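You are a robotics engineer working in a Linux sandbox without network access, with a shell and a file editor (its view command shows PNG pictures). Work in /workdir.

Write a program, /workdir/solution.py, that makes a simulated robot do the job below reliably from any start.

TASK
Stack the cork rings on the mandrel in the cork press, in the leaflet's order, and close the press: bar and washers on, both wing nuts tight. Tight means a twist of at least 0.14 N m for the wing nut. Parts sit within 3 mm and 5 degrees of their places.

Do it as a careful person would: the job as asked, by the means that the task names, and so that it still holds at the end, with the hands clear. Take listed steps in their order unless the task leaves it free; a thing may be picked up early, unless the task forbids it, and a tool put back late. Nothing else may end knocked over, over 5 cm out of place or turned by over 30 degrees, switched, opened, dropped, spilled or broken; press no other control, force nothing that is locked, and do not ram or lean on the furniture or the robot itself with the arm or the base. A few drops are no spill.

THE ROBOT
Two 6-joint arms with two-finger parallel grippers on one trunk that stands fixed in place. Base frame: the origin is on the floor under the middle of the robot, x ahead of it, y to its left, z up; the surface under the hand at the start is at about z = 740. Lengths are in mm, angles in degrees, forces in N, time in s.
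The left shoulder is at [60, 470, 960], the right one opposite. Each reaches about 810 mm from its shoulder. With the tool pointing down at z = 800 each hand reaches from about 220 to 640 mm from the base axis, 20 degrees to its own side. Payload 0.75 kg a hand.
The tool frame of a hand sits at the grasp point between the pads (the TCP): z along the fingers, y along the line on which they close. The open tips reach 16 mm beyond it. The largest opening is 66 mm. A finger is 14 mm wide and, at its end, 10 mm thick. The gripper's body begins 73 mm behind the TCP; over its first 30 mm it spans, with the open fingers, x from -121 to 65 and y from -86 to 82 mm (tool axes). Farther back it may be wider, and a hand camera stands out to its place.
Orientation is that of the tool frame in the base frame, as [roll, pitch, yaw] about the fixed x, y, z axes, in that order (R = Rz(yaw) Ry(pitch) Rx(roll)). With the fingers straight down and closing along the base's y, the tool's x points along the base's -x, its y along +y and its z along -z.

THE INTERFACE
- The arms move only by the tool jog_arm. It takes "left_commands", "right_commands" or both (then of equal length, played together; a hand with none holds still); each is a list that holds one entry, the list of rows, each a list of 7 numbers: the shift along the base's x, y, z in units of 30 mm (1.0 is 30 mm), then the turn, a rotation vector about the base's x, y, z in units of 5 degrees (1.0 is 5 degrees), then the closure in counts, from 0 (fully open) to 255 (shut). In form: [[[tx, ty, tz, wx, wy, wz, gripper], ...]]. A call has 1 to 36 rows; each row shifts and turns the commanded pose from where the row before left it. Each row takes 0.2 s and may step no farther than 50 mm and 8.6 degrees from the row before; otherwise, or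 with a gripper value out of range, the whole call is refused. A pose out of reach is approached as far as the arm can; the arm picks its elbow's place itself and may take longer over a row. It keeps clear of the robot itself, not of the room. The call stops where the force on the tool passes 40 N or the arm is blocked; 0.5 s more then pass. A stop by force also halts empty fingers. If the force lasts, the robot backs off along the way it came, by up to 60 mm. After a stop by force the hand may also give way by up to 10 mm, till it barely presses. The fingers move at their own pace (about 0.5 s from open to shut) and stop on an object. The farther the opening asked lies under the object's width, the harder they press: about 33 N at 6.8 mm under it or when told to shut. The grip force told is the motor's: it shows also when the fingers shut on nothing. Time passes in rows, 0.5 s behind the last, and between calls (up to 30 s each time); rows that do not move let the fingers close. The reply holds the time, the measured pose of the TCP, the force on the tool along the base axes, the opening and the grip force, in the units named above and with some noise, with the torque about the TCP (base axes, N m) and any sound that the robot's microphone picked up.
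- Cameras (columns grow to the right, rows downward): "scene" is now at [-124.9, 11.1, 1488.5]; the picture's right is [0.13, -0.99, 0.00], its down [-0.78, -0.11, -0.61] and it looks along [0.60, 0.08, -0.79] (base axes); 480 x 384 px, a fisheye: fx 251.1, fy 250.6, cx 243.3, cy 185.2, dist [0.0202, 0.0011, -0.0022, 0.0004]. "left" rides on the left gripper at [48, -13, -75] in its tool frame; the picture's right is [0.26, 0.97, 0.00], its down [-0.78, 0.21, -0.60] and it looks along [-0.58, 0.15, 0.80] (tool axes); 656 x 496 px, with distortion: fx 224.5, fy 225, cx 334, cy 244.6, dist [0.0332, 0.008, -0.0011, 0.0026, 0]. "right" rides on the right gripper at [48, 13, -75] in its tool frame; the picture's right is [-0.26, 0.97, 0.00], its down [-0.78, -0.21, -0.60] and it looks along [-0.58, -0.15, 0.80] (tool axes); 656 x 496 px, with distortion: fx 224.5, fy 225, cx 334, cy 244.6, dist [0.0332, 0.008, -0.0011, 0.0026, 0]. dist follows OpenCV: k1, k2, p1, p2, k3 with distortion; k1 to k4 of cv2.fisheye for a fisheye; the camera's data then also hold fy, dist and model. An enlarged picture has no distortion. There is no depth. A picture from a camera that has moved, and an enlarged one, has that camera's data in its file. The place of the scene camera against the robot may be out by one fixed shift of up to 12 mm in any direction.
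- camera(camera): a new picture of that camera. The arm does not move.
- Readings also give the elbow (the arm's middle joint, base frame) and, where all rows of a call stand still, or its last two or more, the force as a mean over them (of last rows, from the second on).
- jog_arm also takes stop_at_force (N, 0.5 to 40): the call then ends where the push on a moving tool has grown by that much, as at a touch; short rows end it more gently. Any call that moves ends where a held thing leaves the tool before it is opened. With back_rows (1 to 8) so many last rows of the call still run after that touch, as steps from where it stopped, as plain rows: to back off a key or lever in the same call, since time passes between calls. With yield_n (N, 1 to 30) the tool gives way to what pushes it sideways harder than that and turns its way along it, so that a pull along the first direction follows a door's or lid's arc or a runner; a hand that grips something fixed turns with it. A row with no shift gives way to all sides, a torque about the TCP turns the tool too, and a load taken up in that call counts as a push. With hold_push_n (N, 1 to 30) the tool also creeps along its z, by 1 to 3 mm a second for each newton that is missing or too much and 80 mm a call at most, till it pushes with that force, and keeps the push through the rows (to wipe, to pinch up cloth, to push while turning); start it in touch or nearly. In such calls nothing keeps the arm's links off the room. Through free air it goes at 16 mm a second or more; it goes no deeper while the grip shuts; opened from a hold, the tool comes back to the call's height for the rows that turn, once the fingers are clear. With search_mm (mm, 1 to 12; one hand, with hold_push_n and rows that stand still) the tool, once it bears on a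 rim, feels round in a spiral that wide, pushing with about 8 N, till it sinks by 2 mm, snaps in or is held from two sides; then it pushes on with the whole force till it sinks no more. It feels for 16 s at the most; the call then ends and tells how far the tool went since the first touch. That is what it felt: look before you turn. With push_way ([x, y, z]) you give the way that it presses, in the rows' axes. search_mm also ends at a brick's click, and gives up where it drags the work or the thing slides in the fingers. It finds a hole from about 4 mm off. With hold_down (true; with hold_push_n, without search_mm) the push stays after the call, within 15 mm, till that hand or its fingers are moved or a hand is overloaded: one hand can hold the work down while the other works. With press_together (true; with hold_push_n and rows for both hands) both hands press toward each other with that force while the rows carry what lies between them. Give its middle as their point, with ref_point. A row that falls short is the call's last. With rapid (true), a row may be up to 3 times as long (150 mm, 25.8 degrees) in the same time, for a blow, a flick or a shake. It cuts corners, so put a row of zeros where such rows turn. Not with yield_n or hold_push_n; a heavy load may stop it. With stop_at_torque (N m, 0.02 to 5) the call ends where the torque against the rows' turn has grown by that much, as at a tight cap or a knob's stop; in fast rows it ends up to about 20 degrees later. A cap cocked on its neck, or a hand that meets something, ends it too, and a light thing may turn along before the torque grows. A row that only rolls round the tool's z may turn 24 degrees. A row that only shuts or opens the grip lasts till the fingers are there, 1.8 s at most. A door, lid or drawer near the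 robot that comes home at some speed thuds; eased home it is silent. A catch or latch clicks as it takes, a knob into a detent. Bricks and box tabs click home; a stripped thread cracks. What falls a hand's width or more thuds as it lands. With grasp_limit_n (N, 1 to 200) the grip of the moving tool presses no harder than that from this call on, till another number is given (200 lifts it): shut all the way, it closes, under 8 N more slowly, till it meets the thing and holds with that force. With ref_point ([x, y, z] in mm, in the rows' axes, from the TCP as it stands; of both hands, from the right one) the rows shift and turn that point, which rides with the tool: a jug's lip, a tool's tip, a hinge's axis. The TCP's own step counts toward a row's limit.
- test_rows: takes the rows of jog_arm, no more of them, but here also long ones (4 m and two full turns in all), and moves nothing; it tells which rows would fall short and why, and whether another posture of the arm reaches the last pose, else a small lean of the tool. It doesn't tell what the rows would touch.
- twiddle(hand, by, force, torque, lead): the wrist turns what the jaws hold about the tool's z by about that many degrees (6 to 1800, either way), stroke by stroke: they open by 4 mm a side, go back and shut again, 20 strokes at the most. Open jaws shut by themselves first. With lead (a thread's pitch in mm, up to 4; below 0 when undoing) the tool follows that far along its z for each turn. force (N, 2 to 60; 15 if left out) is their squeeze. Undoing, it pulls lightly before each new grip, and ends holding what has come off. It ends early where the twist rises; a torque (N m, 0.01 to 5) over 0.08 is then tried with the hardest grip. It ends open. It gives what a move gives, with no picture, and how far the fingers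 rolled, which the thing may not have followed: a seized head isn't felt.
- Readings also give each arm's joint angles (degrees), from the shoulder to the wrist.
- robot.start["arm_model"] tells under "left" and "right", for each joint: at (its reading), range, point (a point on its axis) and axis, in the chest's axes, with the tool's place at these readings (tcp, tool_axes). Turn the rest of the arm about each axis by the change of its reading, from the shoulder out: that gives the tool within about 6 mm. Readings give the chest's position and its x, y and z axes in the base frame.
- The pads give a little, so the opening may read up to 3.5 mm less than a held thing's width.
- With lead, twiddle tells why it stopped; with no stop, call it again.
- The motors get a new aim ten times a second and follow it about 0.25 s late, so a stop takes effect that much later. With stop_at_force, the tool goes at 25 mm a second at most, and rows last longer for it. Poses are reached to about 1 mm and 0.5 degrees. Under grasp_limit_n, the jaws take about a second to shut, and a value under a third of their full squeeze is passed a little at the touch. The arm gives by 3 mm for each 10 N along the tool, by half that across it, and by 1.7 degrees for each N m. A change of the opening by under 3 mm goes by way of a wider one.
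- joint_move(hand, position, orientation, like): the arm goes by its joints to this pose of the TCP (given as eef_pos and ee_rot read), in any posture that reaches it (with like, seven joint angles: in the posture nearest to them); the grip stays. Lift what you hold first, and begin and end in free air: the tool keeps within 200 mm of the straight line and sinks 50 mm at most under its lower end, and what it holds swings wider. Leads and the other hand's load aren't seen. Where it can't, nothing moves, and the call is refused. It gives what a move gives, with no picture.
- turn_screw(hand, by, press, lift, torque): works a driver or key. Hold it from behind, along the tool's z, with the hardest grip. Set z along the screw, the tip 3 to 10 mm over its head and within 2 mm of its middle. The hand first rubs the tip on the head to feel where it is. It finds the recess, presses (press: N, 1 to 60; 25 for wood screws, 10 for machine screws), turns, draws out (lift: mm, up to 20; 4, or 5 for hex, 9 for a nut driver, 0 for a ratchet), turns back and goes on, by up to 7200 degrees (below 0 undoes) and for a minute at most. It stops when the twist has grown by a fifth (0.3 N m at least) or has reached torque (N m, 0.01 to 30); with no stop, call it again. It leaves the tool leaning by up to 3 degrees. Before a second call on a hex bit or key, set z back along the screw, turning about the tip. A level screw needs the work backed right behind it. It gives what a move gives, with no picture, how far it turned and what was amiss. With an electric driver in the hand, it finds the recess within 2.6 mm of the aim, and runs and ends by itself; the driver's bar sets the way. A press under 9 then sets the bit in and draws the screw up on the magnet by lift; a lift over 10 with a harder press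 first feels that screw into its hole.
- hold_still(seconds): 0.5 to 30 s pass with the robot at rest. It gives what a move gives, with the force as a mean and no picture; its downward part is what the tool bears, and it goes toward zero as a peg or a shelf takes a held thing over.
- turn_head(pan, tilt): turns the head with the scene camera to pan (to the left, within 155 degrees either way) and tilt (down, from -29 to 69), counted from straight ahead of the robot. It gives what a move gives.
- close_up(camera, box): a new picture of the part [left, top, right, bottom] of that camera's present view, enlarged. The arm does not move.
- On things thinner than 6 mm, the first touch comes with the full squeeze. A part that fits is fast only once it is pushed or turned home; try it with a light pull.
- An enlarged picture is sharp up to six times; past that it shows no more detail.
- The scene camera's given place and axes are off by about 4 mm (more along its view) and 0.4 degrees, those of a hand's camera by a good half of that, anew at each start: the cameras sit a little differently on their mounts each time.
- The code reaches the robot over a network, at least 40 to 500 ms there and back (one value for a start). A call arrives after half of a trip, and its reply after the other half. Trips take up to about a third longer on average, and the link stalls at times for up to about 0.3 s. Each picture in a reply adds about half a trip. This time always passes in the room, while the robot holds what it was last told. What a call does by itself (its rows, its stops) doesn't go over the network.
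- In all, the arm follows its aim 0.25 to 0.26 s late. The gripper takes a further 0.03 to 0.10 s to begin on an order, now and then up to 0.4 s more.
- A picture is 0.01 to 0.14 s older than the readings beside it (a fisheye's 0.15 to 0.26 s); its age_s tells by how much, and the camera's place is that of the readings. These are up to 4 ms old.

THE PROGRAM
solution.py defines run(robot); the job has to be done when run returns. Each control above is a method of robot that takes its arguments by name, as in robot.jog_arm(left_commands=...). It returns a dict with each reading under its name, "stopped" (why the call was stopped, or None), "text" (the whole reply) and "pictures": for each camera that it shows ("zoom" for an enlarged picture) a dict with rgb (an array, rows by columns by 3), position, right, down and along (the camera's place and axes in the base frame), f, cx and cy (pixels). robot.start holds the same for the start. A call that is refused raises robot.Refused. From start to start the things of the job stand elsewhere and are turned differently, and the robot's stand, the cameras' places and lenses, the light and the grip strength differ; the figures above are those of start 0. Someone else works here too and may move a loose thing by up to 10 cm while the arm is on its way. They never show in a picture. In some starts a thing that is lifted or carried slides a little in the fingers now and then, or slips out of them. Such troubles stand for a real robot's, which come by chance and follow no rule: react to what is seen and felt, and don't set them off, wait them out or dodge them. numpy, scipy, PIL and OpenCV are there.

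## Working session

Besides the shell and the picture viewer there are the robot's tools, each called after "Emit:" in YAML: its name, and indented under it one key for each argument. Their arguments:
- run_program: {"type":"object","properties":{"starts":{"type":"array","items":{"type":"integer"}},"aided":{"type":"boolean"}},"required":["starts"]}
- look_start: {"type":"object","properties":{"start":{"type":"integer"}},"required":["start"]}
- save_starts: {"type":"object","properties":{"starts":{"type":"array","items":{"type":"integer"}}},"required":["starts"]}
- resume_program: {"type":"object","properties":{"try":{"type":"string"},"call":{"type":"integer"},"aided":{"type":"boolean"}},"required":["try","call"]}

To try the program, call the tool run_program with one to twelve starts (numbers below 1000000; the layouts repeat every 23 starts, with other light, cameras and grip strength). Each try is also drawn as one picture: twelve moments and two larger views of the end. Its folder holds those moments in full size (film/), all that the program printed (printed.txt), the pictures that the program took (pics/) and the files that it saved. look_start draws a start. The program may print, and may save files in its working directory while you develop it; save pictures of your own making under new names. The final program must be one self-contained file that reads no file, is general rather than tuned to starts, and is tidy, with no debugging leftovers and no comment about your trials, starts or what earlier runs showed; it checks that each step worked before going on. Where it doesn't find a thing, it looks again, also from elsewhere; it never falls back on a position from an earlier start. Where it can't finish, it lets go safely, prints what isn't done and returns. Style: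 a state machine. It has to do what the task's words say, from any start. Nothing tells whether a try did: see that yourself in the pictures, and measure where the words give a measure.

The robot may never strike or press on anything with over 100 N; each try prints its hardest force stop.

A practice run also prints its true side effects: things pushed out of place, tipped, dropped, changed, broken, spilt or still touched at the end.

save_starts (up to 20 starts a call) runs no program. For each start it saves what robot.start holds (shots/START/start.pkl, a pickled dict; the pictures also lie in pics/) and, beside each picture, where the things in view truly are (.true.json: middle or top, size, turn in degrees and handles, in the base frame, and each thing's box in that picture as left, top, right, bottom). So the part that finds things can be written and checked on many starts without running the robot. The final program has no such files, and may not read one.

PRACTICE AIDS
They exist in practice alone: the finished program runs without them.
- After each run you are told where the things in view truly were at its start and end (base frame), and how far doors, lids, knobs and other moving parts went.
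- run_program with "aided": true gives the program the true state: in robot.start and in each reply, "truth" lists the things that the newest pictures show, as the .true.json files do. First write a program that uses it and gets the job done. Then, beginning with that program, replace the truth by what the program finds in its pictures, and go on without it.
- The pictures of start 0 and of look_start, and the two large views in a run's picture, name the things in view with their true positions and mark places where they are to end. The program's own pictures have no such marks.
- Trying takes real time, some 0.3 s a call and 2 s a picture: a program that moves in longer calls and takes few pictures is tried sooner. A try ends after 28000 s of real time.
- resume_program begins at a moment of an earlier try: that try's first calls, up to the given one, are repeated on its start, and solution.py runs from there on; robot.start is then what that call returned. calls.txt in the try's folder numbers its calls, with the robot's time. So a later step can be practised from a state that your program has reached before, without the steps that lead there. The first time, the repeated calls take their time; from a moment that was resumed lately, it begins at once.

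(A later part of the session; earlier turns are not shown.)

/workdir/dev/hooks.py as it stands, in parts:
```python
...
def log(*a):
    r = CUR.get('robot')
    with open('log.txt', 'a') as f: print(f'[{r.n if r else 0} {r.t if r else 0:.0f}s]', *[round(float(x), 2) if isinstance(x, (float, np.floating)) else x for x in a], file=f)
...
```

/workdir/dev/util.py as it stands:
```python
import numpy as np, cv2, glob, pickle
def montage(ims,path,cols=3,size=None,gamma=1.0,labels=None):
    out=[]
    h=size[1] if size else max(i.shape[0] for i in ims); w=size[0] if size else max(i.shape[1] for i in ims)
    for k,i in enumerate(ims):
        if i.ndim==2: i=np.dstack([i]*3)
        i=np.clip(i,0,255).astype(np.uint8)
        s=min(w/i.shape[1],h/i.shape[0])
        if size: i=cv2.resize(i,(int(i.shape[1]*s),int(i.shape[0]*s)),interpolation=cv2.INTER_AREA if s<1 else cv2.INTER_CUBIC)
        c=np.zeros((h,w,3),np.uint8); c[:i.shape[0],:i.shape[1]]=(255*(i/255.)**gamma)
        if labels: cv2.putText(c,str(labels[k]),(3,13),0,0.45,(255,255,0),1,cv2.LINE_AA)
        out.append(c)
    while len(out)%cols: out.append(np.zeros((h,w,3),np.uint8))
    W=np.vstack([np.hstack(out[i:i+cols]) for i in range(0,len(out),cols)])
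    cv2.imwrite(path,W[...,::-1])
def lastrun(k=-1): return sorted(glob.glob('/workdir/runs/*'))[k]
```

```bash
cd /workdir; cat dev/hooks.py dev/x5.py dev/mk.sh dev/lg.sh dev/show.py dev/lib.py; ls runs/028_start1 runs/028_start1/ov | head -40
```

```text
# ===== dev hooks =====
import pickle, os, time, resource, glob, traceback
np.set_printoptions(precision=2, suppress=True, linewidth=220)
T0 = time.time()
class Tap:
    def __init__(self, robot, n=0): self._r, self.n, self.t, self.last = robot, n, 0, None
    def __getattr__(self, name):
        f = getattr(self._r, name)
        if name in ('start', 'Refused'): return f
        def call(**kw):
            if time.time() - T0 > CUR.get('limit', 2700): raise SystemError('time limit')
            self.n += 1; r = f(**kw); self.t = r.get('t', self.t); self.last = r
            extra = {k: v for k, v in r.items() if k not in ('t', 'text', 'pictures', 'truth') and not k.startswith(('left', 'right', 'chest', 'head')) and 'times;' not in k and k != 'taken' and v is not None}
            extra.update({l: '' for l in r['text'].splitlines() if l.split(':')[0] not in r and not l.startswith(('picture', 'Picture'))} if not r.get('pictures') else {})
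            if extra: log('   !', name, str(extra)[:300])
            if CUR.get('trace') and name == 'jog_arm':
                s = CUR['trace']; rows = np.array(kw[s + '_commands'][0]) if s + '_commands' in kw else np.zeros((1, 7))
                log('      >', len(rows), rows.sum(0)[:6] * [30, 30, 30, 5, 5, 5], '->', np.array(r[s + '_eef_pos']), np.array(r[s + '_joint angles'])[[0, 1, 3, 4, 5, 6]])
            return r
        return call
CUR = {}
def log(*a):
    r = CUR.get('robot')
    with open('log.txt', 'a') as f: print(f'[{r.n if r else 0} {r.t if r else 0:.0f}s]', *[round(float(x), 2) if isinstance(x, (float, np.floating)) else x for x in a], file=f)
def save(job, tag):
    if not isinstance(tag, str):
        if tag.name not in ('CHOOSE', 'TIGHTEN', 'SWEEP', 'FINISH'): return
        tag = tag.name
    class P(pickle.Pickler):
        def persistent_id(self, o):
            if o is job.robot: return 'robot'
            if isinstance(o, Trouble): return 'None'
            if isinstance(o, type) and globals().get(o.__name__) is o: return o.__name__
            if isinstance(o, np.ndarray) and o.ndim == 3 and o.dtype == np.uint8: return 'img%d,%d' % o.shape[:2]
    os.makedirs('ck', exist_ok=True)
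    with open(f'ck/{job.robot.n:04d}_{tag}.pkl', 'wb') as f: P(f).dump(job)
def load(robot, path):
    path = sorted(glob.glob('/workdir/runs/' + path))[-1]
    c = CUR['robot'] = Tap(robot, int(os.path.basename(path)[:4]))
    class U(pickle.Unpickler):
        def persistent_load(self, k): return c if k == 'robot' else None if k == 'None' else np.zeros((*eval(k[3:]), 3), np.uint8) if k.startswith('img') else globals()[k]
    job = U(open(path, 'rb')).load()
    for a in job.arms:
        if f'{a.side}_opening' in robot.start: a.read(robot.start)
    return job
def shot(view, things, tag, gamma=0.8):
    im = (255 * (view.rgb / 255.) ** gamma).astype(np.uint8)
    for i, t in enumerate(things):
        if t is None: continue
        for u in view.outline(t.shape, t.pose, solids_of([x for x in things if x is not None], t))[1]: cv2.circle(im, tuple(np.round(u * 8).astype(int)), 6, ((0,255,255),(255,0,255),(0,255,0))[i % 3], -1, cv2.LINE_AA, 3)
    os.makedirs('ov', exist_ok=True); cv2.imwrite(f'ov/{CUR["robot"].n:04d}_{tag.replace(" ", "")}.jpg', im[..., ::-1])
def record(arm, start, postures, lead, touch):
    with open('leads.txt', 'a') as f: print(CUR['robot'].n, SIDES[arm.side], int(touch), *np.round(np.r_[start, postures[-1], arm.q, lead, wrap(solve(arm.side, arm.aim) - arm.q), arm.calibration.weight_torques(arm.q), arm.bearing], 2), file=f)
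def run(robot):
    robot = CUR['robot'] = Tap(robot); job = Job(robot)
    try: job.run()
    except Exception: log(traceback.format_exc()); print('CRASH')
    log('END', len(job.bench.placed), 'real', time.time() - T0, 'cpu', time.process_time(), 'mem', resource.getrusage(resource.RUSAGE_SELF).ru_maxrss)
#!/bin/bash
# usage: mk.sh main.py
cat /workdir/src/[a-y]_*.py "$@" > /workdir/solution.py; python3 -m py_compile /workdir/solution.py && wc -l /workdir/solution.py
#!/bin/bash
# usage: lg.sh runprefix  -> brief
for d in /workdir/runs/$1*; do echo "== $d"; grep -E "TROUBLE|Traceback|Error|END |TURNED| ! " $d/log.txt | grep -v "taken.: ..}" | cut -c1-${2:-170} | head -${3:-14}; done
import sys,glob,cv2,os
from util import *
# usage: show.py run_glob [pattern] [from] [to] [cols]
a=sys.argv[1:]; R=sorted(glob.glob('/workdir/runs/'+(a[0] if a else '*')))[-1]
F=[f for f in sorted(glob.glob(R+'/ov/*'+(a[1] if len(a)>1 else '')+'*')) if len(a)<3 or int(a[2])<=int(os.path.basename(f)[:4])<=int(a[3])]
cols=int(a[4]) if len(a)>4 else 3; w={2:656,3:560,4:440,5:360,6:300}[cols]
montage([cv2.imread(f)[...,::-1] for f in F],'/workdir/pics/a.jpg',cols,(w,int(w*.765)),labels=[os.path.basename(f)[:-4] for f in F]); print(R,len(F))
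import glob, pickle, sys, time, json
for _f in sorted(glob.glob('/workdir/src/[a-y]_*.py')):
    exec(compile(open(_f).read(), _f, 'exec'), globals())
from util import montage, lastrun
np.set_printoptions(precision=2, suppress=True, linewidth=200)
def overlay(view, pts, box=None, k=2, cols=((0,255,255),(255,0,255),(0,255,0),(255,255,0)), gamma=1.0):
    im = view.rgb
    if box is None: box = (0, 0, im.shape[1], im.shape[0])
    box = [int(b) for b in box]
    M = np.float32([[k,0,-box[0]*k+(k-1)/2],[0,k,-box[1]*k+(k-1)/2]])
    im = cv2.warpAffine(im, M, (int((box[2]-box[0])*k), int((box[3]-box[1])*k)), flags=cv2.INTER_CUBIC)
    im = (255*(np.clip(im,0,255)/255.)**gamma).astype(np.uint8)
    for i, P in enumerate(pts):
        for u in (np.asarray(P).reshape(-1,2)-box[:2])*k+(k-1)/2:
            if np.abs(u).max()<1e4: cv2.circle(im, tuple(np.round(u*8).astype(int)), 6, cols[i%len(cols)], -1, cv2.LINE_AA, 3)
    return im
exec(open('/workdir/dev/hooks.py').read())
class _R: start={}
def ck(path): return load(_R(),path)
def pic(path):
    f=sorted(glob.glob('/workdir/runs/'+path+'*.json'))[-1]; j=json.load(open(f)); j['rgb']=cv2.imread(f[:-4]+'png')[...,::-1]; return View.of(j)
def log(*a): print(*a)
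runs/028_start1:
calls.txt
ck
film
film.png
leads.txt
log.txt
ov
pics
printed.txt
solution.py

runs/028_start1/ov:
0051_sight.jpg
0053_sight.jpg
0061_wide.jpg
0062_held.jpg
0074_after.jpg
0079_sight.jpg
0081_sight.jpg
0089_held.jpg
0099_after.jpg
0107_sight.jpg
0109_sight.jpg
0118_held.jpg
0123_held.jpg
0127_held.jpg
0138_after.jpg
0144_sight.jpg
0146_sight.jpg
0153_held.jpg
0163_after.jpg
0169_sight.jpg
0171_sight.jpg
0179_held.jpg
0191_after.jpg
0197_sight.jpg
0199_sight.jpg
0207_held.jpg
0221_after.jpg
```

```bash
cd /workdir; sed -i "s/and k != 'taken' and v is not None/and k != 'taken' and 'so far' not in k and v is not None/" dev/hooks.py; cat > dev/l.sh <<'E'
#!/bin/bash
# usage: l.sh run from to [width]
awk -v a=$2 -v b=$3 '{n=substr($1,2)+0; if ($1 !~ /^\[[0-9]+$/) {if (p) print; next}; p=(n>=a && n<=b); if (p) print}' /workdir/runs/$1/log.txt | grep -v "so far': '[^}]*}$" | sed -E 's/ +/ /g; s/\[ /[/g; s/ \]/]/g' | cut -c1-${4:-170}
E
chmod +x dev/l.sh; grep -m3 "so far" runs/028_start1/log.txt | cut -c1-300; dev/l.sh 028_start1 45 225 | grep -v "register\|  ->\| -> \[[0-9]\{3\}"
```

```text
[336 706s]    ! jog_arm {'stopped': 'stopped in row 7 (left hand): the force on the tool passed its limit at 40 N (the readings are from after the stop); the commanded pose is now the measured one', 'stops so far': '1, the hardest at 40 N', 'stopped in row 7 (left hand)': 'the force on the tool pass
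[338 710s]    ! jog_arm {'stops so far': '1, the hardest at 40 N'}
[339 712s]    ! jog_arm {'stops so far': '1, the hardest at 40 N'}
[46 112s] ! camera {'taken': ''}
[46 112s] STATE CHOOSE
[46 112s] move mandrel 1.34 [1.34] 0.74
[46 112s] MOVE right mandrel [461.19 -329.3 835.96] 0.26 43 0 6.3 20.3 0 to [426.41 14.89 832.]
[46 112s] STATE SIGHT
[50 128s] ! camera {'taken': ''}
[51 128s] sight mandrel 0.74 [-1.78 0.67 -0.29 0.18 0.59 -0.] [459.41 -328.63 835.67] 0.37
[51 128s] STATE GRASP
[53 132s] sight mandrel 0.69 [0.67 -0.35 -0.03 0.25 -0.02 -0.] [460.08 -328.98 835.64] 0.46
[55 136s] at part [-1.14 0.27 -0.46 0.07 -0.01 -0.02] -1.73
[56 138s] gripped 4.7 33.5
[57 141s] STATE HOVER
[61 155s] ! camera {'taken': ''}
[62 155s] inspect 0.96 [1.3 -0.34 1.35 -0.16 -0.04 0.] 4.7
[62 155s] mouth 0.3 48 [0.11 -0.51 -0.12]
[62 155s] STATE INSERT
[63 158s] near [-0.44 2.33 6.31] -1.2
[64 160s] sink 3.0 -> [1.74 2.41 5.17] miss [1.08 0.97] -0.35 0
[65 161s] sink 3.0 -> [1.02 1.51 3.63] miss [0.55 0.5] -0.23 0
[66 163s] sink -4.0 -> [1.36 0.28 -1.41] miss [1.54 0.68] 1.63 0
[67 165s] sink -5.41 -> [1.39 0.14 -1.49] miss [1.59 0.55] 2.48 3.83
[68 167s] sink -5.49 -> [1.11 -0.27 -3.57] miss [1.57 0.73] 4.52 3.67
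[69 169s] sink -9.57 -> [1.23 0.05 -11.5] miss [2.72 3.26] 2.09 0
[70 171s] down 0 [0.67 0. -0.23] 2.64
[70 171s] STATE RELEASE
[73 176s] STATE CHECK
[74 176s] PLACED mandrel 1 0.61 [1.17 0.49 -2.1 -0.24 -0.86 -0.]
[74 176s] STATE CHOOSE
[74 176s] move burl 1.95 [1.95] 1.18
[74 176s] MOVE right burl [328.59 70.88 746.32] 0.39 43 0 31 45 0 to [426.41 14.89 776.35]
[74 176s] STATE SIGHT
[78 186s] ! camera {'taken': ''}
[79 186s] sight burl 0.79 [-1.75 -1.26 1.65 -0.27 0.28 -0.] [326.83 69.62 747.97] 0.08
[79 186s] STATE GRASP
[81 190s] sight burl 0.77 [-0.05 0.3 -0.52 0.07 0.08 -0.] [326.79 69.92 747.45] 0.04
[82 192s] at part [0.27 0.07 0.12 -0.01 -0.14 0.22] 3.29
[83 194s] gripped 30.4 33.3
[84 196s] STATE HOVER
[88 203s] ! camera {'taken': ''}
[89 203s] inspect 0.7 [-0.67 -0.15 1.17 0.03 -0.49 -0.03] 30.4
[89 203s] mouth 0.89 56 [0.78 -0.25 -0.02]
[89 203s] STATE INSERT
[90 206s] near [-0.96 -0.85 3.78] 2.64
[91 207s] sink 3.0 -> [-0.07 -0.3 3.34] miss [-0.14 -0.42] 2.63 0
[92 209s] sink -4.0 -> [-0.1 0.52 -3.68] miss [-0.02 0.65] 3.26 0
[93 211s] sink -9.68 -> [-0.55 -0.05 -12.54] miss [-0.26 0.39] 0.71 0
[94 216s] down 23.08 [-0.83 -0.93 21.82] 2.52
[95 217s] home [-0.34 -0.03 20.83] 3.03
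[95 217s] STATE RELEASE
[98 222s] STATE CHECK
[99 222s] PLACED burl 2 0.76 [-3.87 0.49 1.11 -0.01 0.06 -0.]
[99 222s] STATE CHOOSE
[99 222s] move burl 1.95 [1.95] 1.11
[99 222s] MOVE left burl [593.89 440.02 746.28] 0.72 43 0 31 45 0 to [426.41 14.89 789.05]
[99 222s] STATE SIGHT
[106 245s] ! camera {'taken': ''}
[107 245s] sight burl 0.8 [-1.63 1.3 0.52 -0.89 0.4 -0.] [592.26 441.32 746.8] 0.3
[107 245s] STATE GRASP
[109 249s] sight burl 0.73 [0.67 -0.28 1.24 0.07 -0.03 0.] [592.93 441.04 748.04] 0.24
[110 252s] at part [-0.86 -0.3 0.1 -0.26 -0.03 0.03] 0.71
[111 253s] gripped 30.5 33.1
[112 255s] STATE HOVER
[117 268s] ! camera {'taken': ''}
[118 268s] inspect 0.65 [0.07 0.02 0.1 0.01 -0.08 -0.] 30.5
[118 268s] mouth 0.77 56 [2.67 0.87 0.02]
[118 268s] STATE INSERT
[119 271s] near [-1.35 -0.89 8.07] 3.17
[120 273s] sink 3.0 -> [-0.03 -0.01 2.35] miss [-0.08 0.1] 3.29 0
[121 275s] sink -4.0 -> [1.51 -1.21 1.78] miss [1.47 -1.13] 5.46 5.22
[122 277s] sink -4.0 -> [2.32 -1.11 1.28] miss [2.3 -1.06] 9.17 10.0
[123 277s] inspect 0.62 [-0.21 0.05 0.29 -0.03 -0.07 0.04] 30.5
[123 277s] TROUBLE the burl didn't go on
[123 277s] STATE RECOVER
[124 280s] STATE HOVER
[126 282s] ! camera {'taken': ''}
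[127 282s] inspect 0.65 [0.02 -0.01 -0.02 0.03 0.12 -0.02] 30.5
[127 282s] mouth 0.83 56 [0.58 0.69 -0.02]
[127 282s] STATE INSERT
[128 285s] near [-1.02 -0.82 12.5] 3.22
[129 287s] sink 3.0 -> [0.32 0.89 5.37] miss [0.21 1.13] 3.14 0
[130 289s] sink 3.0 -> [0.38 -0.79 1.58] miss [0.35 -0.73] 2.05 0
[131 291s] sink -4.0 -> [0.82 -0.74 -3.26] miss [0.89 -0.88] 1.49 0
[132 293s] sink -9.26 -> [0.96 -0.63 -9.31] miss [1.15 -1.04] 2.49 0
[133 297s] down 22.88 [-1.38 2.01 23.01] 4.64
[134 298s] home [-0.68 0.92 19.13] 3.66
[134 298s] STATE RELEASE
[137 303s] STATE CHECK
[138 303s] PLACED burl 3 0.81 [-2.2 -1.02 2.31 -0.11 -0.09 -0.]
[138 303s] STATE CHOOSE
[138 303s] move red 1.53 [1.53] 0.93
[138 303s] MOVE left red [571.18 298.88 743.1] 0.43 25 0 31 45 0 to [426.41 14.89 798.58]
[138 303s] STATE SIGHT
[143 320s] ! camera {'taken': ''}
[144 320s] sight red 0.83 [-1.44 -0.24 2.84 -0.31 0.14 -0.] [569.74 298.64 745.95] 0.27
[144 320s] STATE GRASP
[146 324s] sight red 0.84 [-0.77 0.23 -0.74 -0.07 0.22 -0.] [568.96 298.88 745.21] 0.19
[147 326s] at part [0.15 0.31 0.3 0.13 -0.03 0.27] 0.15
[148 328s] gripped 29.9 32.8
[149 330s] STATE HOVER
[152 338s] ! camera {'taken': ''}
[153 338s] inspect 0.71 [-0.31 -0.01 0.2 -0.34 -0.23 0.17] 29.9
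[153 338s] mouth 0.8 56 [-1.05 -2.39 -0.02]
[153 338s] STATE INSERT
[154 340s] near [-0.5 -0.59 9.66] 3.49
[155 342s] sink 3.0 -> [-1.56 0.73 1.91] miss [-1.61 0.81] 2.06 0
[156 344s] sink -4.0 -> [0.63 -1.54 -4.38] miss [0.74 -1.72] 2.8 0
[157 346s] sink -10.38 -> [0.57 0.09 -13.65] miss [0.91 -0.45] 2.56 0
[158 349s] down 56.64 [-2.82 1.69 52.28] 3.49
[159 351s] home [-0.57 -0.03 51.31] 2.22
[159 351s] STATE RELEASE
[162 356s] STATE CHECK
[163 356s] PLACED red 4 0.9 [-1.17 0.32 3.17 0.02 -0.13 -0.]
[163 356s] STATE CHOOSE
[163 356s] move plain 1.34 [1.34] 0.9
[163 356s] MOVE left plain [553.27 170.66 746.4] 1.28 25 0 31 45 0 to [426.41 14.89 808.1]
[163 356s] STATE SIGHT
[168 373s] ! camera {'taken': ''}
[169 373s] sight plain 0.79 [-1.34 0.11 2.34 -0.36 0.96 -0.] [551.93 170.77 748.75] 0.27
[169 373s] STATE GRASP
[171 376s] sight plain 0.73 [-0.06 0.4 -0.83 -0.06 0.33 -0.] [551.87 171.17 747.91] 0.1
[172 378s] at part [-0.68 -0.84 -0.06 -0.07 -0.14 -0.2] -0.31
[173 380s] gripped 30.5 33.3
[174 382s] STATE HOVER
[178 390s] ! camera {'taken': ''}
[179 390s] inspect 0.63 [-0.17 0.02 0.2 -0.2 -0.33 0.1] 30.5
[179 390s] mouth 0.92 44 [0.99 0.48 -0.01]
[179 390s] STATE INSERT
[180 392s] near [-1.27 0.12 5.26] 2.72
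[181 394s] sink 3.0 -> [0.77 0.39 5.48] miss [0.62 0.64] 2.44 0
[182 396s] sink 3.0 -> [0.7 0.38 4.95] miss [0.57 0.61] 2.79 0
[183 398s] sink 3.0 -> [0.83 0.38 1.01] miss [0.81 0.43] 2.99 0
[184 399s] sink -4.0 -> [-0.11 0.68 -4.34] miss [0.01 0.48] 0.92 0
[185 401s] sink -10.34 -> [0.45 -0.55 -10.52] miss [0.74 -1.04] -0.12 0
[186 404s] down 47.3 [0.09 2.27 48.37] 3.47
[187 406s] home [-0.19 -0.17 44.79] 2.24
[187 406s] STATE RELEASE
[190 411s] STATE CHECK
[191 411s] PLACED plain 5 0.9 [-2.29 -0.05 2.98 0.02 -0.23 -0.01]
[191 411s] STATE CHOOSE
[191 411s] move plain 1.33 [1.33] 0.74
[191 411s] MOVE left plain [463.5 515.53 746.44] 1.56 25 0 31 45 0 to [426.41 14.89 820.8]
[191 411s] STATE SIGHT
[196 427s] ! camera {'taken': ''}
[197 427s] sight plain 0.75 [-0.62 -1.05 1.18 -0.56 1.49 -0.] [462.88 514.49 747.62] 0.03
[197 427s] STATE GRASP
[199 430s] sight plain 0.7 [0.45 0.17 -0.04 -0.05 0.01 0.] [463.33 514.66 747.58] 0.07
[200 432s] at part [0.25 -1.17 -0.38 -0.05 0.13 -0.31] -0.72
[201 434s] gripped 30.5 33.3
[202 436s] STATE HOVER
[206 447s] ! camera {'taken': ''}
[207 447s] inspect 0.68 [-0.21 0.01 0.33 -0.28 -0.26 0.13] 30.5
[207 447s] mouth 0.71 56 [0.52 0.79 -0.02]
[207 447s] STATE INSERT
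[208 449s] near [-0.44 -1.08 4.31] 1.77
[209 451s] sink 3.0 -> [-1.26 0.33 2.44] miss [-1.31 0.43] 2.25 0
[210 453s] sink 3.0 -> [-0.29 1.3 2.19] miss [-0.34 1.38] -0.05 0
[211 454s] sink 3.0 -> [0.09 0.6 2.86] miss [0.03 0.71] -0.95 0
[212 456s] sink -4.0 -> [0.47 -0.27 0.05] miss [0.47 -0.27] 2.9 1.24
[213 458s] sink -4.0 -> [-0.85 2.83 -8.89] miss [-0.64 2.49] -1.48 0
[214 461s] down 35.18 [0.68 1.09 36.39] 3.19
[215 462s] home [0.32 1.67 34.81] 1.74
[216 464s] home [0.32 1.67 34.81] 1.96
[217 466s] home [0.22 1.83 33.81] 1.49
[217 466s] STATE RELEASE
[220 470s] STATE CHECK
[221 470s] PLACED plain 6 0.77 [-0.79 1.16 3.08 -0.12 -0.23 -0.]
[221 470s] STATE CHOOSE
[221 470s] move plain 1.3 [1.3] 0.63
[221 470s] MOVE left plain [272.33 231.4 746.28] 0.82 25 0 31 45 0 to [426.41 14.89 833.5]
[221 470s] STATE SIGHT
```

```bash
cd /workdir; cat > dev/l.sh <<'E'
#!/bin/bash
# usage: l.sh run from to [width]
awk -v a=$2 -v b=$3 '{n=substr($1,2)+0; if ($1 !~ /^\[[0-9]+$/) {if (p) print; next}; p=(n>=a && n<=b); if (p) print}' /workdir/runs/$1/log.txt | grep -v "{'stops so far\|{'taken'\|register \|    -> \|STATE " | sed -E 's/ +/ /g; s/\[ /[/g; s/ \]/]/g; s/^\[([0-9]+) [0-9]+s\]/\1/; s/the force on the tool passed.*/FORCE/' | cut -c1-${4:-170}
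E
dev/l.sh 028_start1 318 345; echo ....;  dev/l.sh 028_start1 400 700
```

```text
324 inspect 0.62 [-1.74 0.02 0.3 -0.45 1.46 0.22] 30.5
324 mouth 0.84 56 [0.53 -0.39 -0.01]
325 near [-1.11 -0.85 2.6] 0.57
326 sink 3.0 -> [-0.8 -0.13 3.03] miss [-0.89 -0.03] 0.08 0
327 sink 3.0 -> [-0.12 0.35 0.34] miss [-0.13 0.36] 1.28 0
328 sink -4.0 -> [-0.28 -1.03 0.32] miss [-0.29 -1.02] 0.91 4.29
329 sink -4.0 -> [0.52 -0.77 -0.49] miss [0.54 -0.79] 2.12 7.0
330 sink -4.49 -> [-0.55 -0.21 -6.79] miss [-0.35 -0.45] 0.41 0
331 sink -12.79 -> [1.73 -0.69 -10.52] miss [2.04 -1.06] 1.2 0
332 down 20.37 [-1.52 1.32 19.48] 3.44
333 home [-1.03 -0.48 20.01] 3.44
336 ! jog_arm {'stopped': 'stopped in row 7 (left hand): FORCE
337 PLACED plain 10 0.85 [-1.83 1.31 1.61 -0.1 -0.02 -0.]
337 move plain 1.49 [1.49] 0.25
337 MOVE left plain [343.7 271.69 755.9] 10.46 15 0 31 45 0 to [426.41 14.89 877.95]
343 sight plain 0.78 [0.1 -0.22 4.22 -1.78 -0.23 -0.27] [343.8 271.47 760.12] 11.59
345 sight plain 0.71 [-1.03 -0.38 -1.12 0.19 -0. 0.03] [342.77 271.09 759.] 11.48
....
401 sight burl 0.75 [-1.14 -1.78 3.64 -1.26 0.31 -0.3] [476.32 383.91 760.35] 13.85
403 sight burl 0.71 [-0.39 0.16 -0.88 -0.12 0.12 -0.04] [475.92 384.07 759.47] 13.82
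404 at part [0.15 -0.07 0.04 -0.08 -0.08 0.43] 0.24
405 gripped 30.1 32.9
411 inspect 0.67 [-0.62 -0.02 0.45 0.94 -1.87 -0.26] 30.1
411 mouth 0.74 53 [0.76 -0.64 -0.]
412 near [2.21 -0.12 8.57] -3.27
413 sink 3.0 -> [0.85 0.01 4.86] miss [0.74 0.16] -0.42 0
414 sink -4.0 -> [-0.95 -0.56 -0.35] miss [-0.94 -0.57] 2.83 0
415 sink -4.35 -> [-0.75 -0.19 -7.39] miss [-0.59 -0.42] 0.32 0
416 down 0 [-0.07 1.36 1.06] 4.23
417 home [-0.39 -0.94 -0.09] 10.98
421 PLACED burl 13 0.83 [-1.33 1.22 1.45 -0.08 -0.22 -0.01]
421 move bar 1.39 [1.39] 0.47
421 MOVE right bar [505.11 -150.84 752.07] 3.45 24 0 30 44 0 to [426.41 14.89 910.35]
428 sight bar 0.94 [-0.13 -0.48 0.36 1.3 2.4 -0.57] [504.98 -151.32 752.43] 5.81
430 sight bar 0.84 [0.01 0.61 0.44 -0.13 -0.33 0.04] [504.99 -150.7 752.88] 5.46
433 at part [-0.37 0.31 0.1 0.32 0.06 -0.24] -0.89
434 gripped 29.6 32.9
439 inspect 0.82 [-0.05 -0.33 -0.01 0.88 -0.11 -0.32] 29.6
440 near [-1.38 -2.27 7.16] 1.43
441 sink 3.0 -> [-0.04 -0.87 7.24] miss [-0.33 -1.11] -0.6 0
442 sink 3.0 -> [0.59 0.31 5.13] miss [0.38 0.14] 1.26 0
443 sink -4.0 -> [-1.03 -0.98 -0.57] miss [-1.01 -0.96] 2.89 0
444 sink -4.57 -> [0.68 0.43 -6.2] miss [0.93 0.64] 2.45 0
445 down 0 [-0.44 -1.12 -1.14] 9.43
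449 PLACED bar 14 0.88 [0.05 -1.86 -0.23 -0.04 0.76 0.08]
449 move washer 0.82 [0.82] 0.54
449 MOVE right washer [334.06 -100.85 741.43] 1.35 10 0 23.4 37.4 0 to [426.27 -43.11 918.35]
455 sight washer 0.73 [-0.65 -0.99 1.29 -0.25 1.71 -0.] [333.41 -101.84 742.72] 0.39
457 sight washer 0.76 [-0.57 -0.52 1.1 0.15 -0.39 -0.] [332.85 -102.37 743.82] 0.03
461 at part [0.44 3.37 -2.38 0.57 -0.13 -0.02] 4.14
462 gripped 22.1 32.5
468 inspect 0.83 [0.38 0.06 0.64 -0.35 -0.29 0.06] 22.1
468 mouth 0.84 28 [-0.13 -0.08 0.01]
469 near [-0.4 -0.52 1.71] 2.26
470 sink -4.0 -> [-0.32 -1.06 0.46] miss [-0.34 -1.07] 1.53 3.2
471 sink -4.0 -> [0.08 -0.64 -2.54] miss [0.17 -0.57] 5.51 1.66
472 sink -8.54 -> [0.25 -0.92 -8.42] miss [0.54 -0.67] 2.23 0
473 down 0 [-0.47 -0.37 0.24] 2.83
477 PLACED washer 15 0.81 [0.24 -0.82 1.05 -0.41 0. -0.]
477 move washer 2.87 [2.87 3.19] 0.66
477 MOVE right washer [386.21 -378.92 745.85] 25.7 30 0 23.4 37.4 0 to [426.56 72.89 918.35]
484 sight washer 0.83 [-0.2 0.15 2.62 1.22 0.51 0.18] [386.01 -378.77 748.47] 26.97
486 sight washer 0.85 [0.16 0.14 -0.16 0.01 -0.05 -0.02] [386.17 -378.62 748.31] 26.98
493 at part [5.67 0.46 -0.89 0.43 -1.98 0.22] 16.4
493 TROUBLE the fingers didn't get round the washer
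494 move washer 3.02 [3.42 3.02] 0.66
494 MOVE right washer [386.17 -378.62 748.31] 26.98 0 0 23.4 37.4 0 to [290. 0. 741.]
498 sight washer 0.64 [-0.55 -0.81 -0.56 0.06 0.11 0.05] [385.62 -379.44 747.75] 27.06
500 sight washer 0.67 [-0.54 0.22 -0.79 -0.04 -0.22 -0.11] [385.08 -379.22 746.96] 26.99
502 ! jog_arm {'stopped': 'stopped in row 3 (right hand): FORCE
503 ! jog_arm {'stopped': 'stopped in row 9 (right hand): FORCE
503 at part [0.13 0.02 6. 0.17 0.2 -1.65] -0.74
503 TROUBLE the fingers didn't get round the washer
504 move washer 3.18 [3.65 3.18] 0.66
504 MOVE right washer [385.08 -379.22 746.96] 26.99 10 0 23.4 37.4 0 to [290. 0. 741.]
508 sight washer 0.69 [0.85 -0.5 0.84 0.08 0.04 0.02] [385.92 -379.72 747.79] 27.07
510 sight washer 0.59 [0.31 0.43 -0.5 -0.25 0.23 0.13] [386.23 -379.29 747.29] 26.86
519 ! jog_arm {'stopped': 'stopped in row 5 (right hand): FORCE
519 at part [-0.41 -0.71 1.28 -0.25 -0.93 -0.88] 9.0
519 TROUBLE the fingers didn't get round the washer
520 move washer 3.65 [3.65 4.54] 0.66
520 MOVE right washer [386.23 -379.29 747.29] 26.86 40 0 23.4 37.4 0 to [426.56 72.89 918.35]
524 sight washer 0.87 [1.08 0.32 1.2 0.16 -0.26 -0.14] [387.31 -378.98 748.49] 26.99
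526 sight washer 0.86 [0.25 0.6 -0.73 -0.03 -0.07 -0.03] [387.55 -378.37 747.77] 26.94
535 at part [0.27 -1.24 0.42 -0.18 -0.96 -0.57] 24.25
536 gripped 6.0 33.2
537 ! jog_arm {'stopped': 'stopped in row 1 (right hand): FORCE
537 TROUBLE the washer wasn't gripped
538 move washer 3.89 [3.89 4.52] 0.66
538 MOVE right washer [387.55 -378.37 747.77] 26.94 30 0 23.4 37.4 0 to [426.56 72.89 918.35]
542 sight washer 0.04 [12.53 1.06 -6.76 -0.21 -2.64 -1.32] [400.08 -377.32 741.01] 26.57
542 TROUBLE the washer isn't where it was seen
545 ! turn_head {'heard': 'thud, thud', 'stops so far': '6, the hardest at 50 N'}
555 TROUBLE the press wasn't seen again
566 TROUBLE the press wasn't seen again
577 TROUBLE the press wasn't seen again
588 TROUBLE the press wasn't seen again
599 TROUBLE the press wasn't seen again
610 TROUBLE the press wasn't seen again
621 TROUBLE the press wasn't seen again
632 TROUBLE the press wasn't seen again
643 TROUBLE the press wasn't seen again
654 TROUBLE the press wasn't seen again
654 END 15 real 1711.63 cpu 272.59 mem 285140
```

View /workdir/runs/028_start1/film.png

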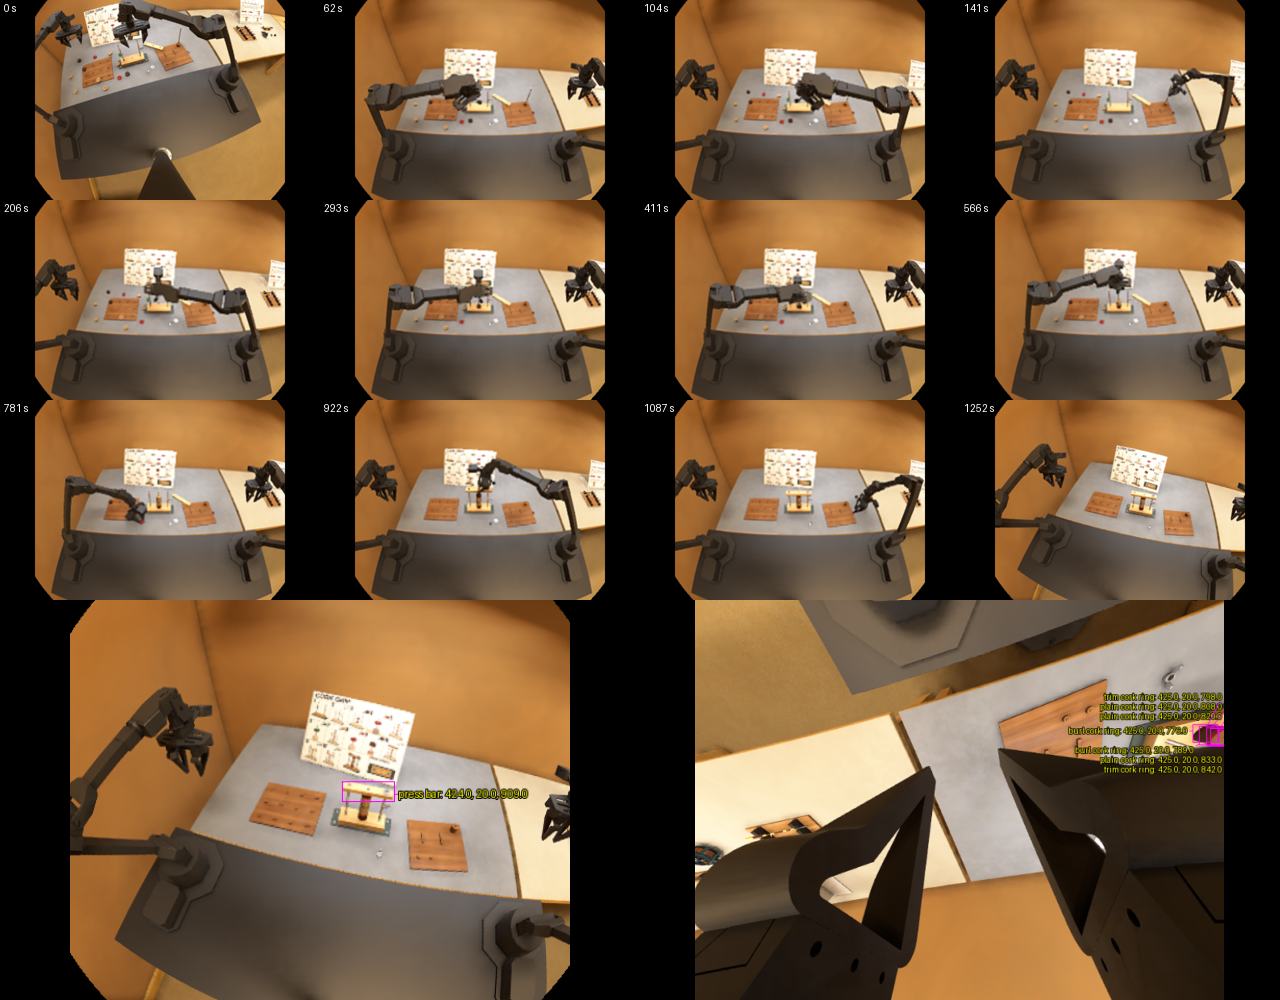

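```bash
cd /workdir/dev; python3 show.py 028_start1 '' 455 545 4; cd ..; sed -n '334,337p;486,503p' runs/028_start1/calls.txt | cut -c1-200; awk '$1>=486 && $1<=537' runs/028_start1/leads.txt | awk '{print $1,$3,"|",$4,$5,$6,$7,$8,$9,"|",$10-$4,$11-$5,$12-$6,"|",$16-$4,$17-$5,$18-$6,"|",$NF}'
```

```text
/workdir/runs/028_start1 14
334 701.8 s jog_arm
335 703.6 s jog_arm
336 705.6 s jog_arm
337 705.9 s close_up
486 1008.3 s close_up
487 1010.2 s jog_arm
488 1011.6 s jog_arm
489 1013.0 s jog_arm
490 1014.4 s jog_arm
491 1015.7 s jog_arm
492 1017.1 s jog_arm
493 1019.8 s jog_arm
494 1022.0 s jog_arm
495 1031.6 s jog_arm
496 1035.9 s jog_arm
497 1036.2 s camera
498 1037.0 s close_up
499 1039.3 s jog_arm
500 1039.6 s close_up
501 1041.5 s jog_arm
502 1042.8 s jog_arm
503 1045.3 s jog_arm
487 0 | 12.0 30.7 108.4 6.6 58.5 128.4 | 0.18 0.68 0.33 | 0.1 0.7 0.2 | 4.01
488 0 | 12.1 31.4 108.6 6.7 57.5 128.4 | 0.09 0 0 | 0 0 0.3 | 3.85
489 0 | 12.1 31.4 108.9 7.3 56.9 128.4 | 0.03 0 0 | 0.1 0.1 0.1 | 1.81
490 0 | 12.2 31.5 109.0 7.0 56.7 128.3 | -0.04 -0.3 0 | 0 -0.2 0.1 | -2.49
491 0 | 12.2 31.3 109.1 6.5 57.0 128.6 | 0.03 0 0 | 0.1 -0.2 0 | -2.14
492 0 | 12.3 31.1 109.1 7.0 56.4 128.4 | -0.13 0 0 | -0.1 0 0 | -2.89
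493 1 | 12.2 31.1 109.1 6.9 56.8 128.0 | 0 1.32 0 | -0.1 0.2 0 | 16.4
494 0 | 12.1 31.3 109.1 6.9 54.9 127.9 | 0.01 -3.57 -0.06 | 0.2 -3.4 -0.3 | -5.2
496 0 | 12.3 27.6 108.5 6.4 58.4 128.5 | -14.43 -7.11 16.79 | -15.3 -7.8 17.7 | -0.55
499 0 | -3.0 19.8 126.2 42.2 43.5 9.7 | 1.66 6.01 -2.15 | 1.8 5.9 -1.6 | -0.32
501 0 | -1.2 25.7 124.6 43.7 40.6 7.4 | 0.16 1.06 -0.62 | 0 0.5 -0.4 | 9.36
504 0 | -1.2 25.9 124.5 44.7 40.1 8.0 | 0.01 -4.36 0.13 | 0 -4 0.2 | -1.41
506 0 | -1.1 21.7 124.8 41.4 43.0 11.8 | 4.61 -0.23 -5.16 | 5 -0.2 -5.9 | -4.03
509 0 | 3.9 21.5 118.9 24.5 46.8 99.6 | -0.14 3.65 2.13 | -0.3 4.1 2.3 | 4.02
511 0 | 3.6 25.6 121.2 28.6 41.8 95.1 | 0.42 0.32 0 | 0.4 0.2 0.1 | 4.83
512 0 | 4.0 25.8 121.3 28.3 41.2 95.2 | 0.09 0 0 | 0 0 0 | 6.78
513 0 | 4.0 25.8 121.3 28.3 41.1 95.2 | 0.09 0 0 | 0 0 0.1 | 10.79
514 0 | 4.0 25.8 121.4 28.4 40.8 95.2 | 0.1 0 0 | 0 0 0 | 12.67
515 0 | 4.0 25.8 121.4 28.4 40.7 95.2 | 0.11 0 0 | 0 0 0.2 | 16.55
516 0 | 4.0 25.8 121.6 28.6 40.4 95.1 | 0.12 0 0 | 0 0 0 | 14.82
517 0 | 4.0 25.8 121.6 28.6 40.3 95.1 | 0.12 0 0 | 0 0 0.1 | 14.86
518 0 | 4.0 25.8 121.7 28.7 40.1 95.1 | 0.13 0 0 | 0 -0.1 0 | 16.31
520 0 | 4.1 25.5 122.1 28.9 39.4 95.2 | 0.01 -4.15 -0.02 | 0.1 -3.7 -0.1 | -5.63
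522 0 | 4.2 21.6 121.8 26.9 42.8 97.8 | 8.56 13.39 -24.62 | 8.6 13.6 -24.5 | -1.73
525 0 | 12.8 35.2 97.3 2.2 76.0 138.2 | 0.88 2.24 1.39 | 0.8 2.4 1.2 | 3.62
527 0 | 13.6 37.6 98.5 3.3 71.8 138.8 | 0.42 0.39 0.47 | 0.3 0.3 0.6 | 4.02
528 0 | 13.9 37.9 99.1 3.5 70.8 138.9 | 0.09 0 0 | 0.1 0 0.1 | 10.88
529 0 | 14.0 37.9 99.2 3.3 70.6 139.2 | 0.03 0 0 | 0 0 0 | 9.72
530 0 | 14.0 37.9 99.2 3.3 70.6 139.5 | 0.05 0 0 | 0 0 0.1 | 10.3
531 0 | 14.0 37.9 99.3 3.3 70.6 139.5 | 0.04 0 0 | 0.1 0 0 | 11.44
532 0 | 14.1 37.9 99.3 3.2 70.4 139.5 | -0.04 0 0 | 0 0 0 | 9.91
533 0 | 14.1 37.9 99.3 3.2 70.4 139.5 | -0.04 0 0 | -0.1 -0.1 0.1 | 16.98
534 0 | 14.0 37.8 99.4 3.3 70.2 139.5 | 0.04 0 0 | 0 0 0.1 | 16.23
535 1 | 14.0 37.8 99.5 3.3 70.1 139.5 | 0.08 0.97 0 | -0.1 -0.2 0.3 | 24.25
```

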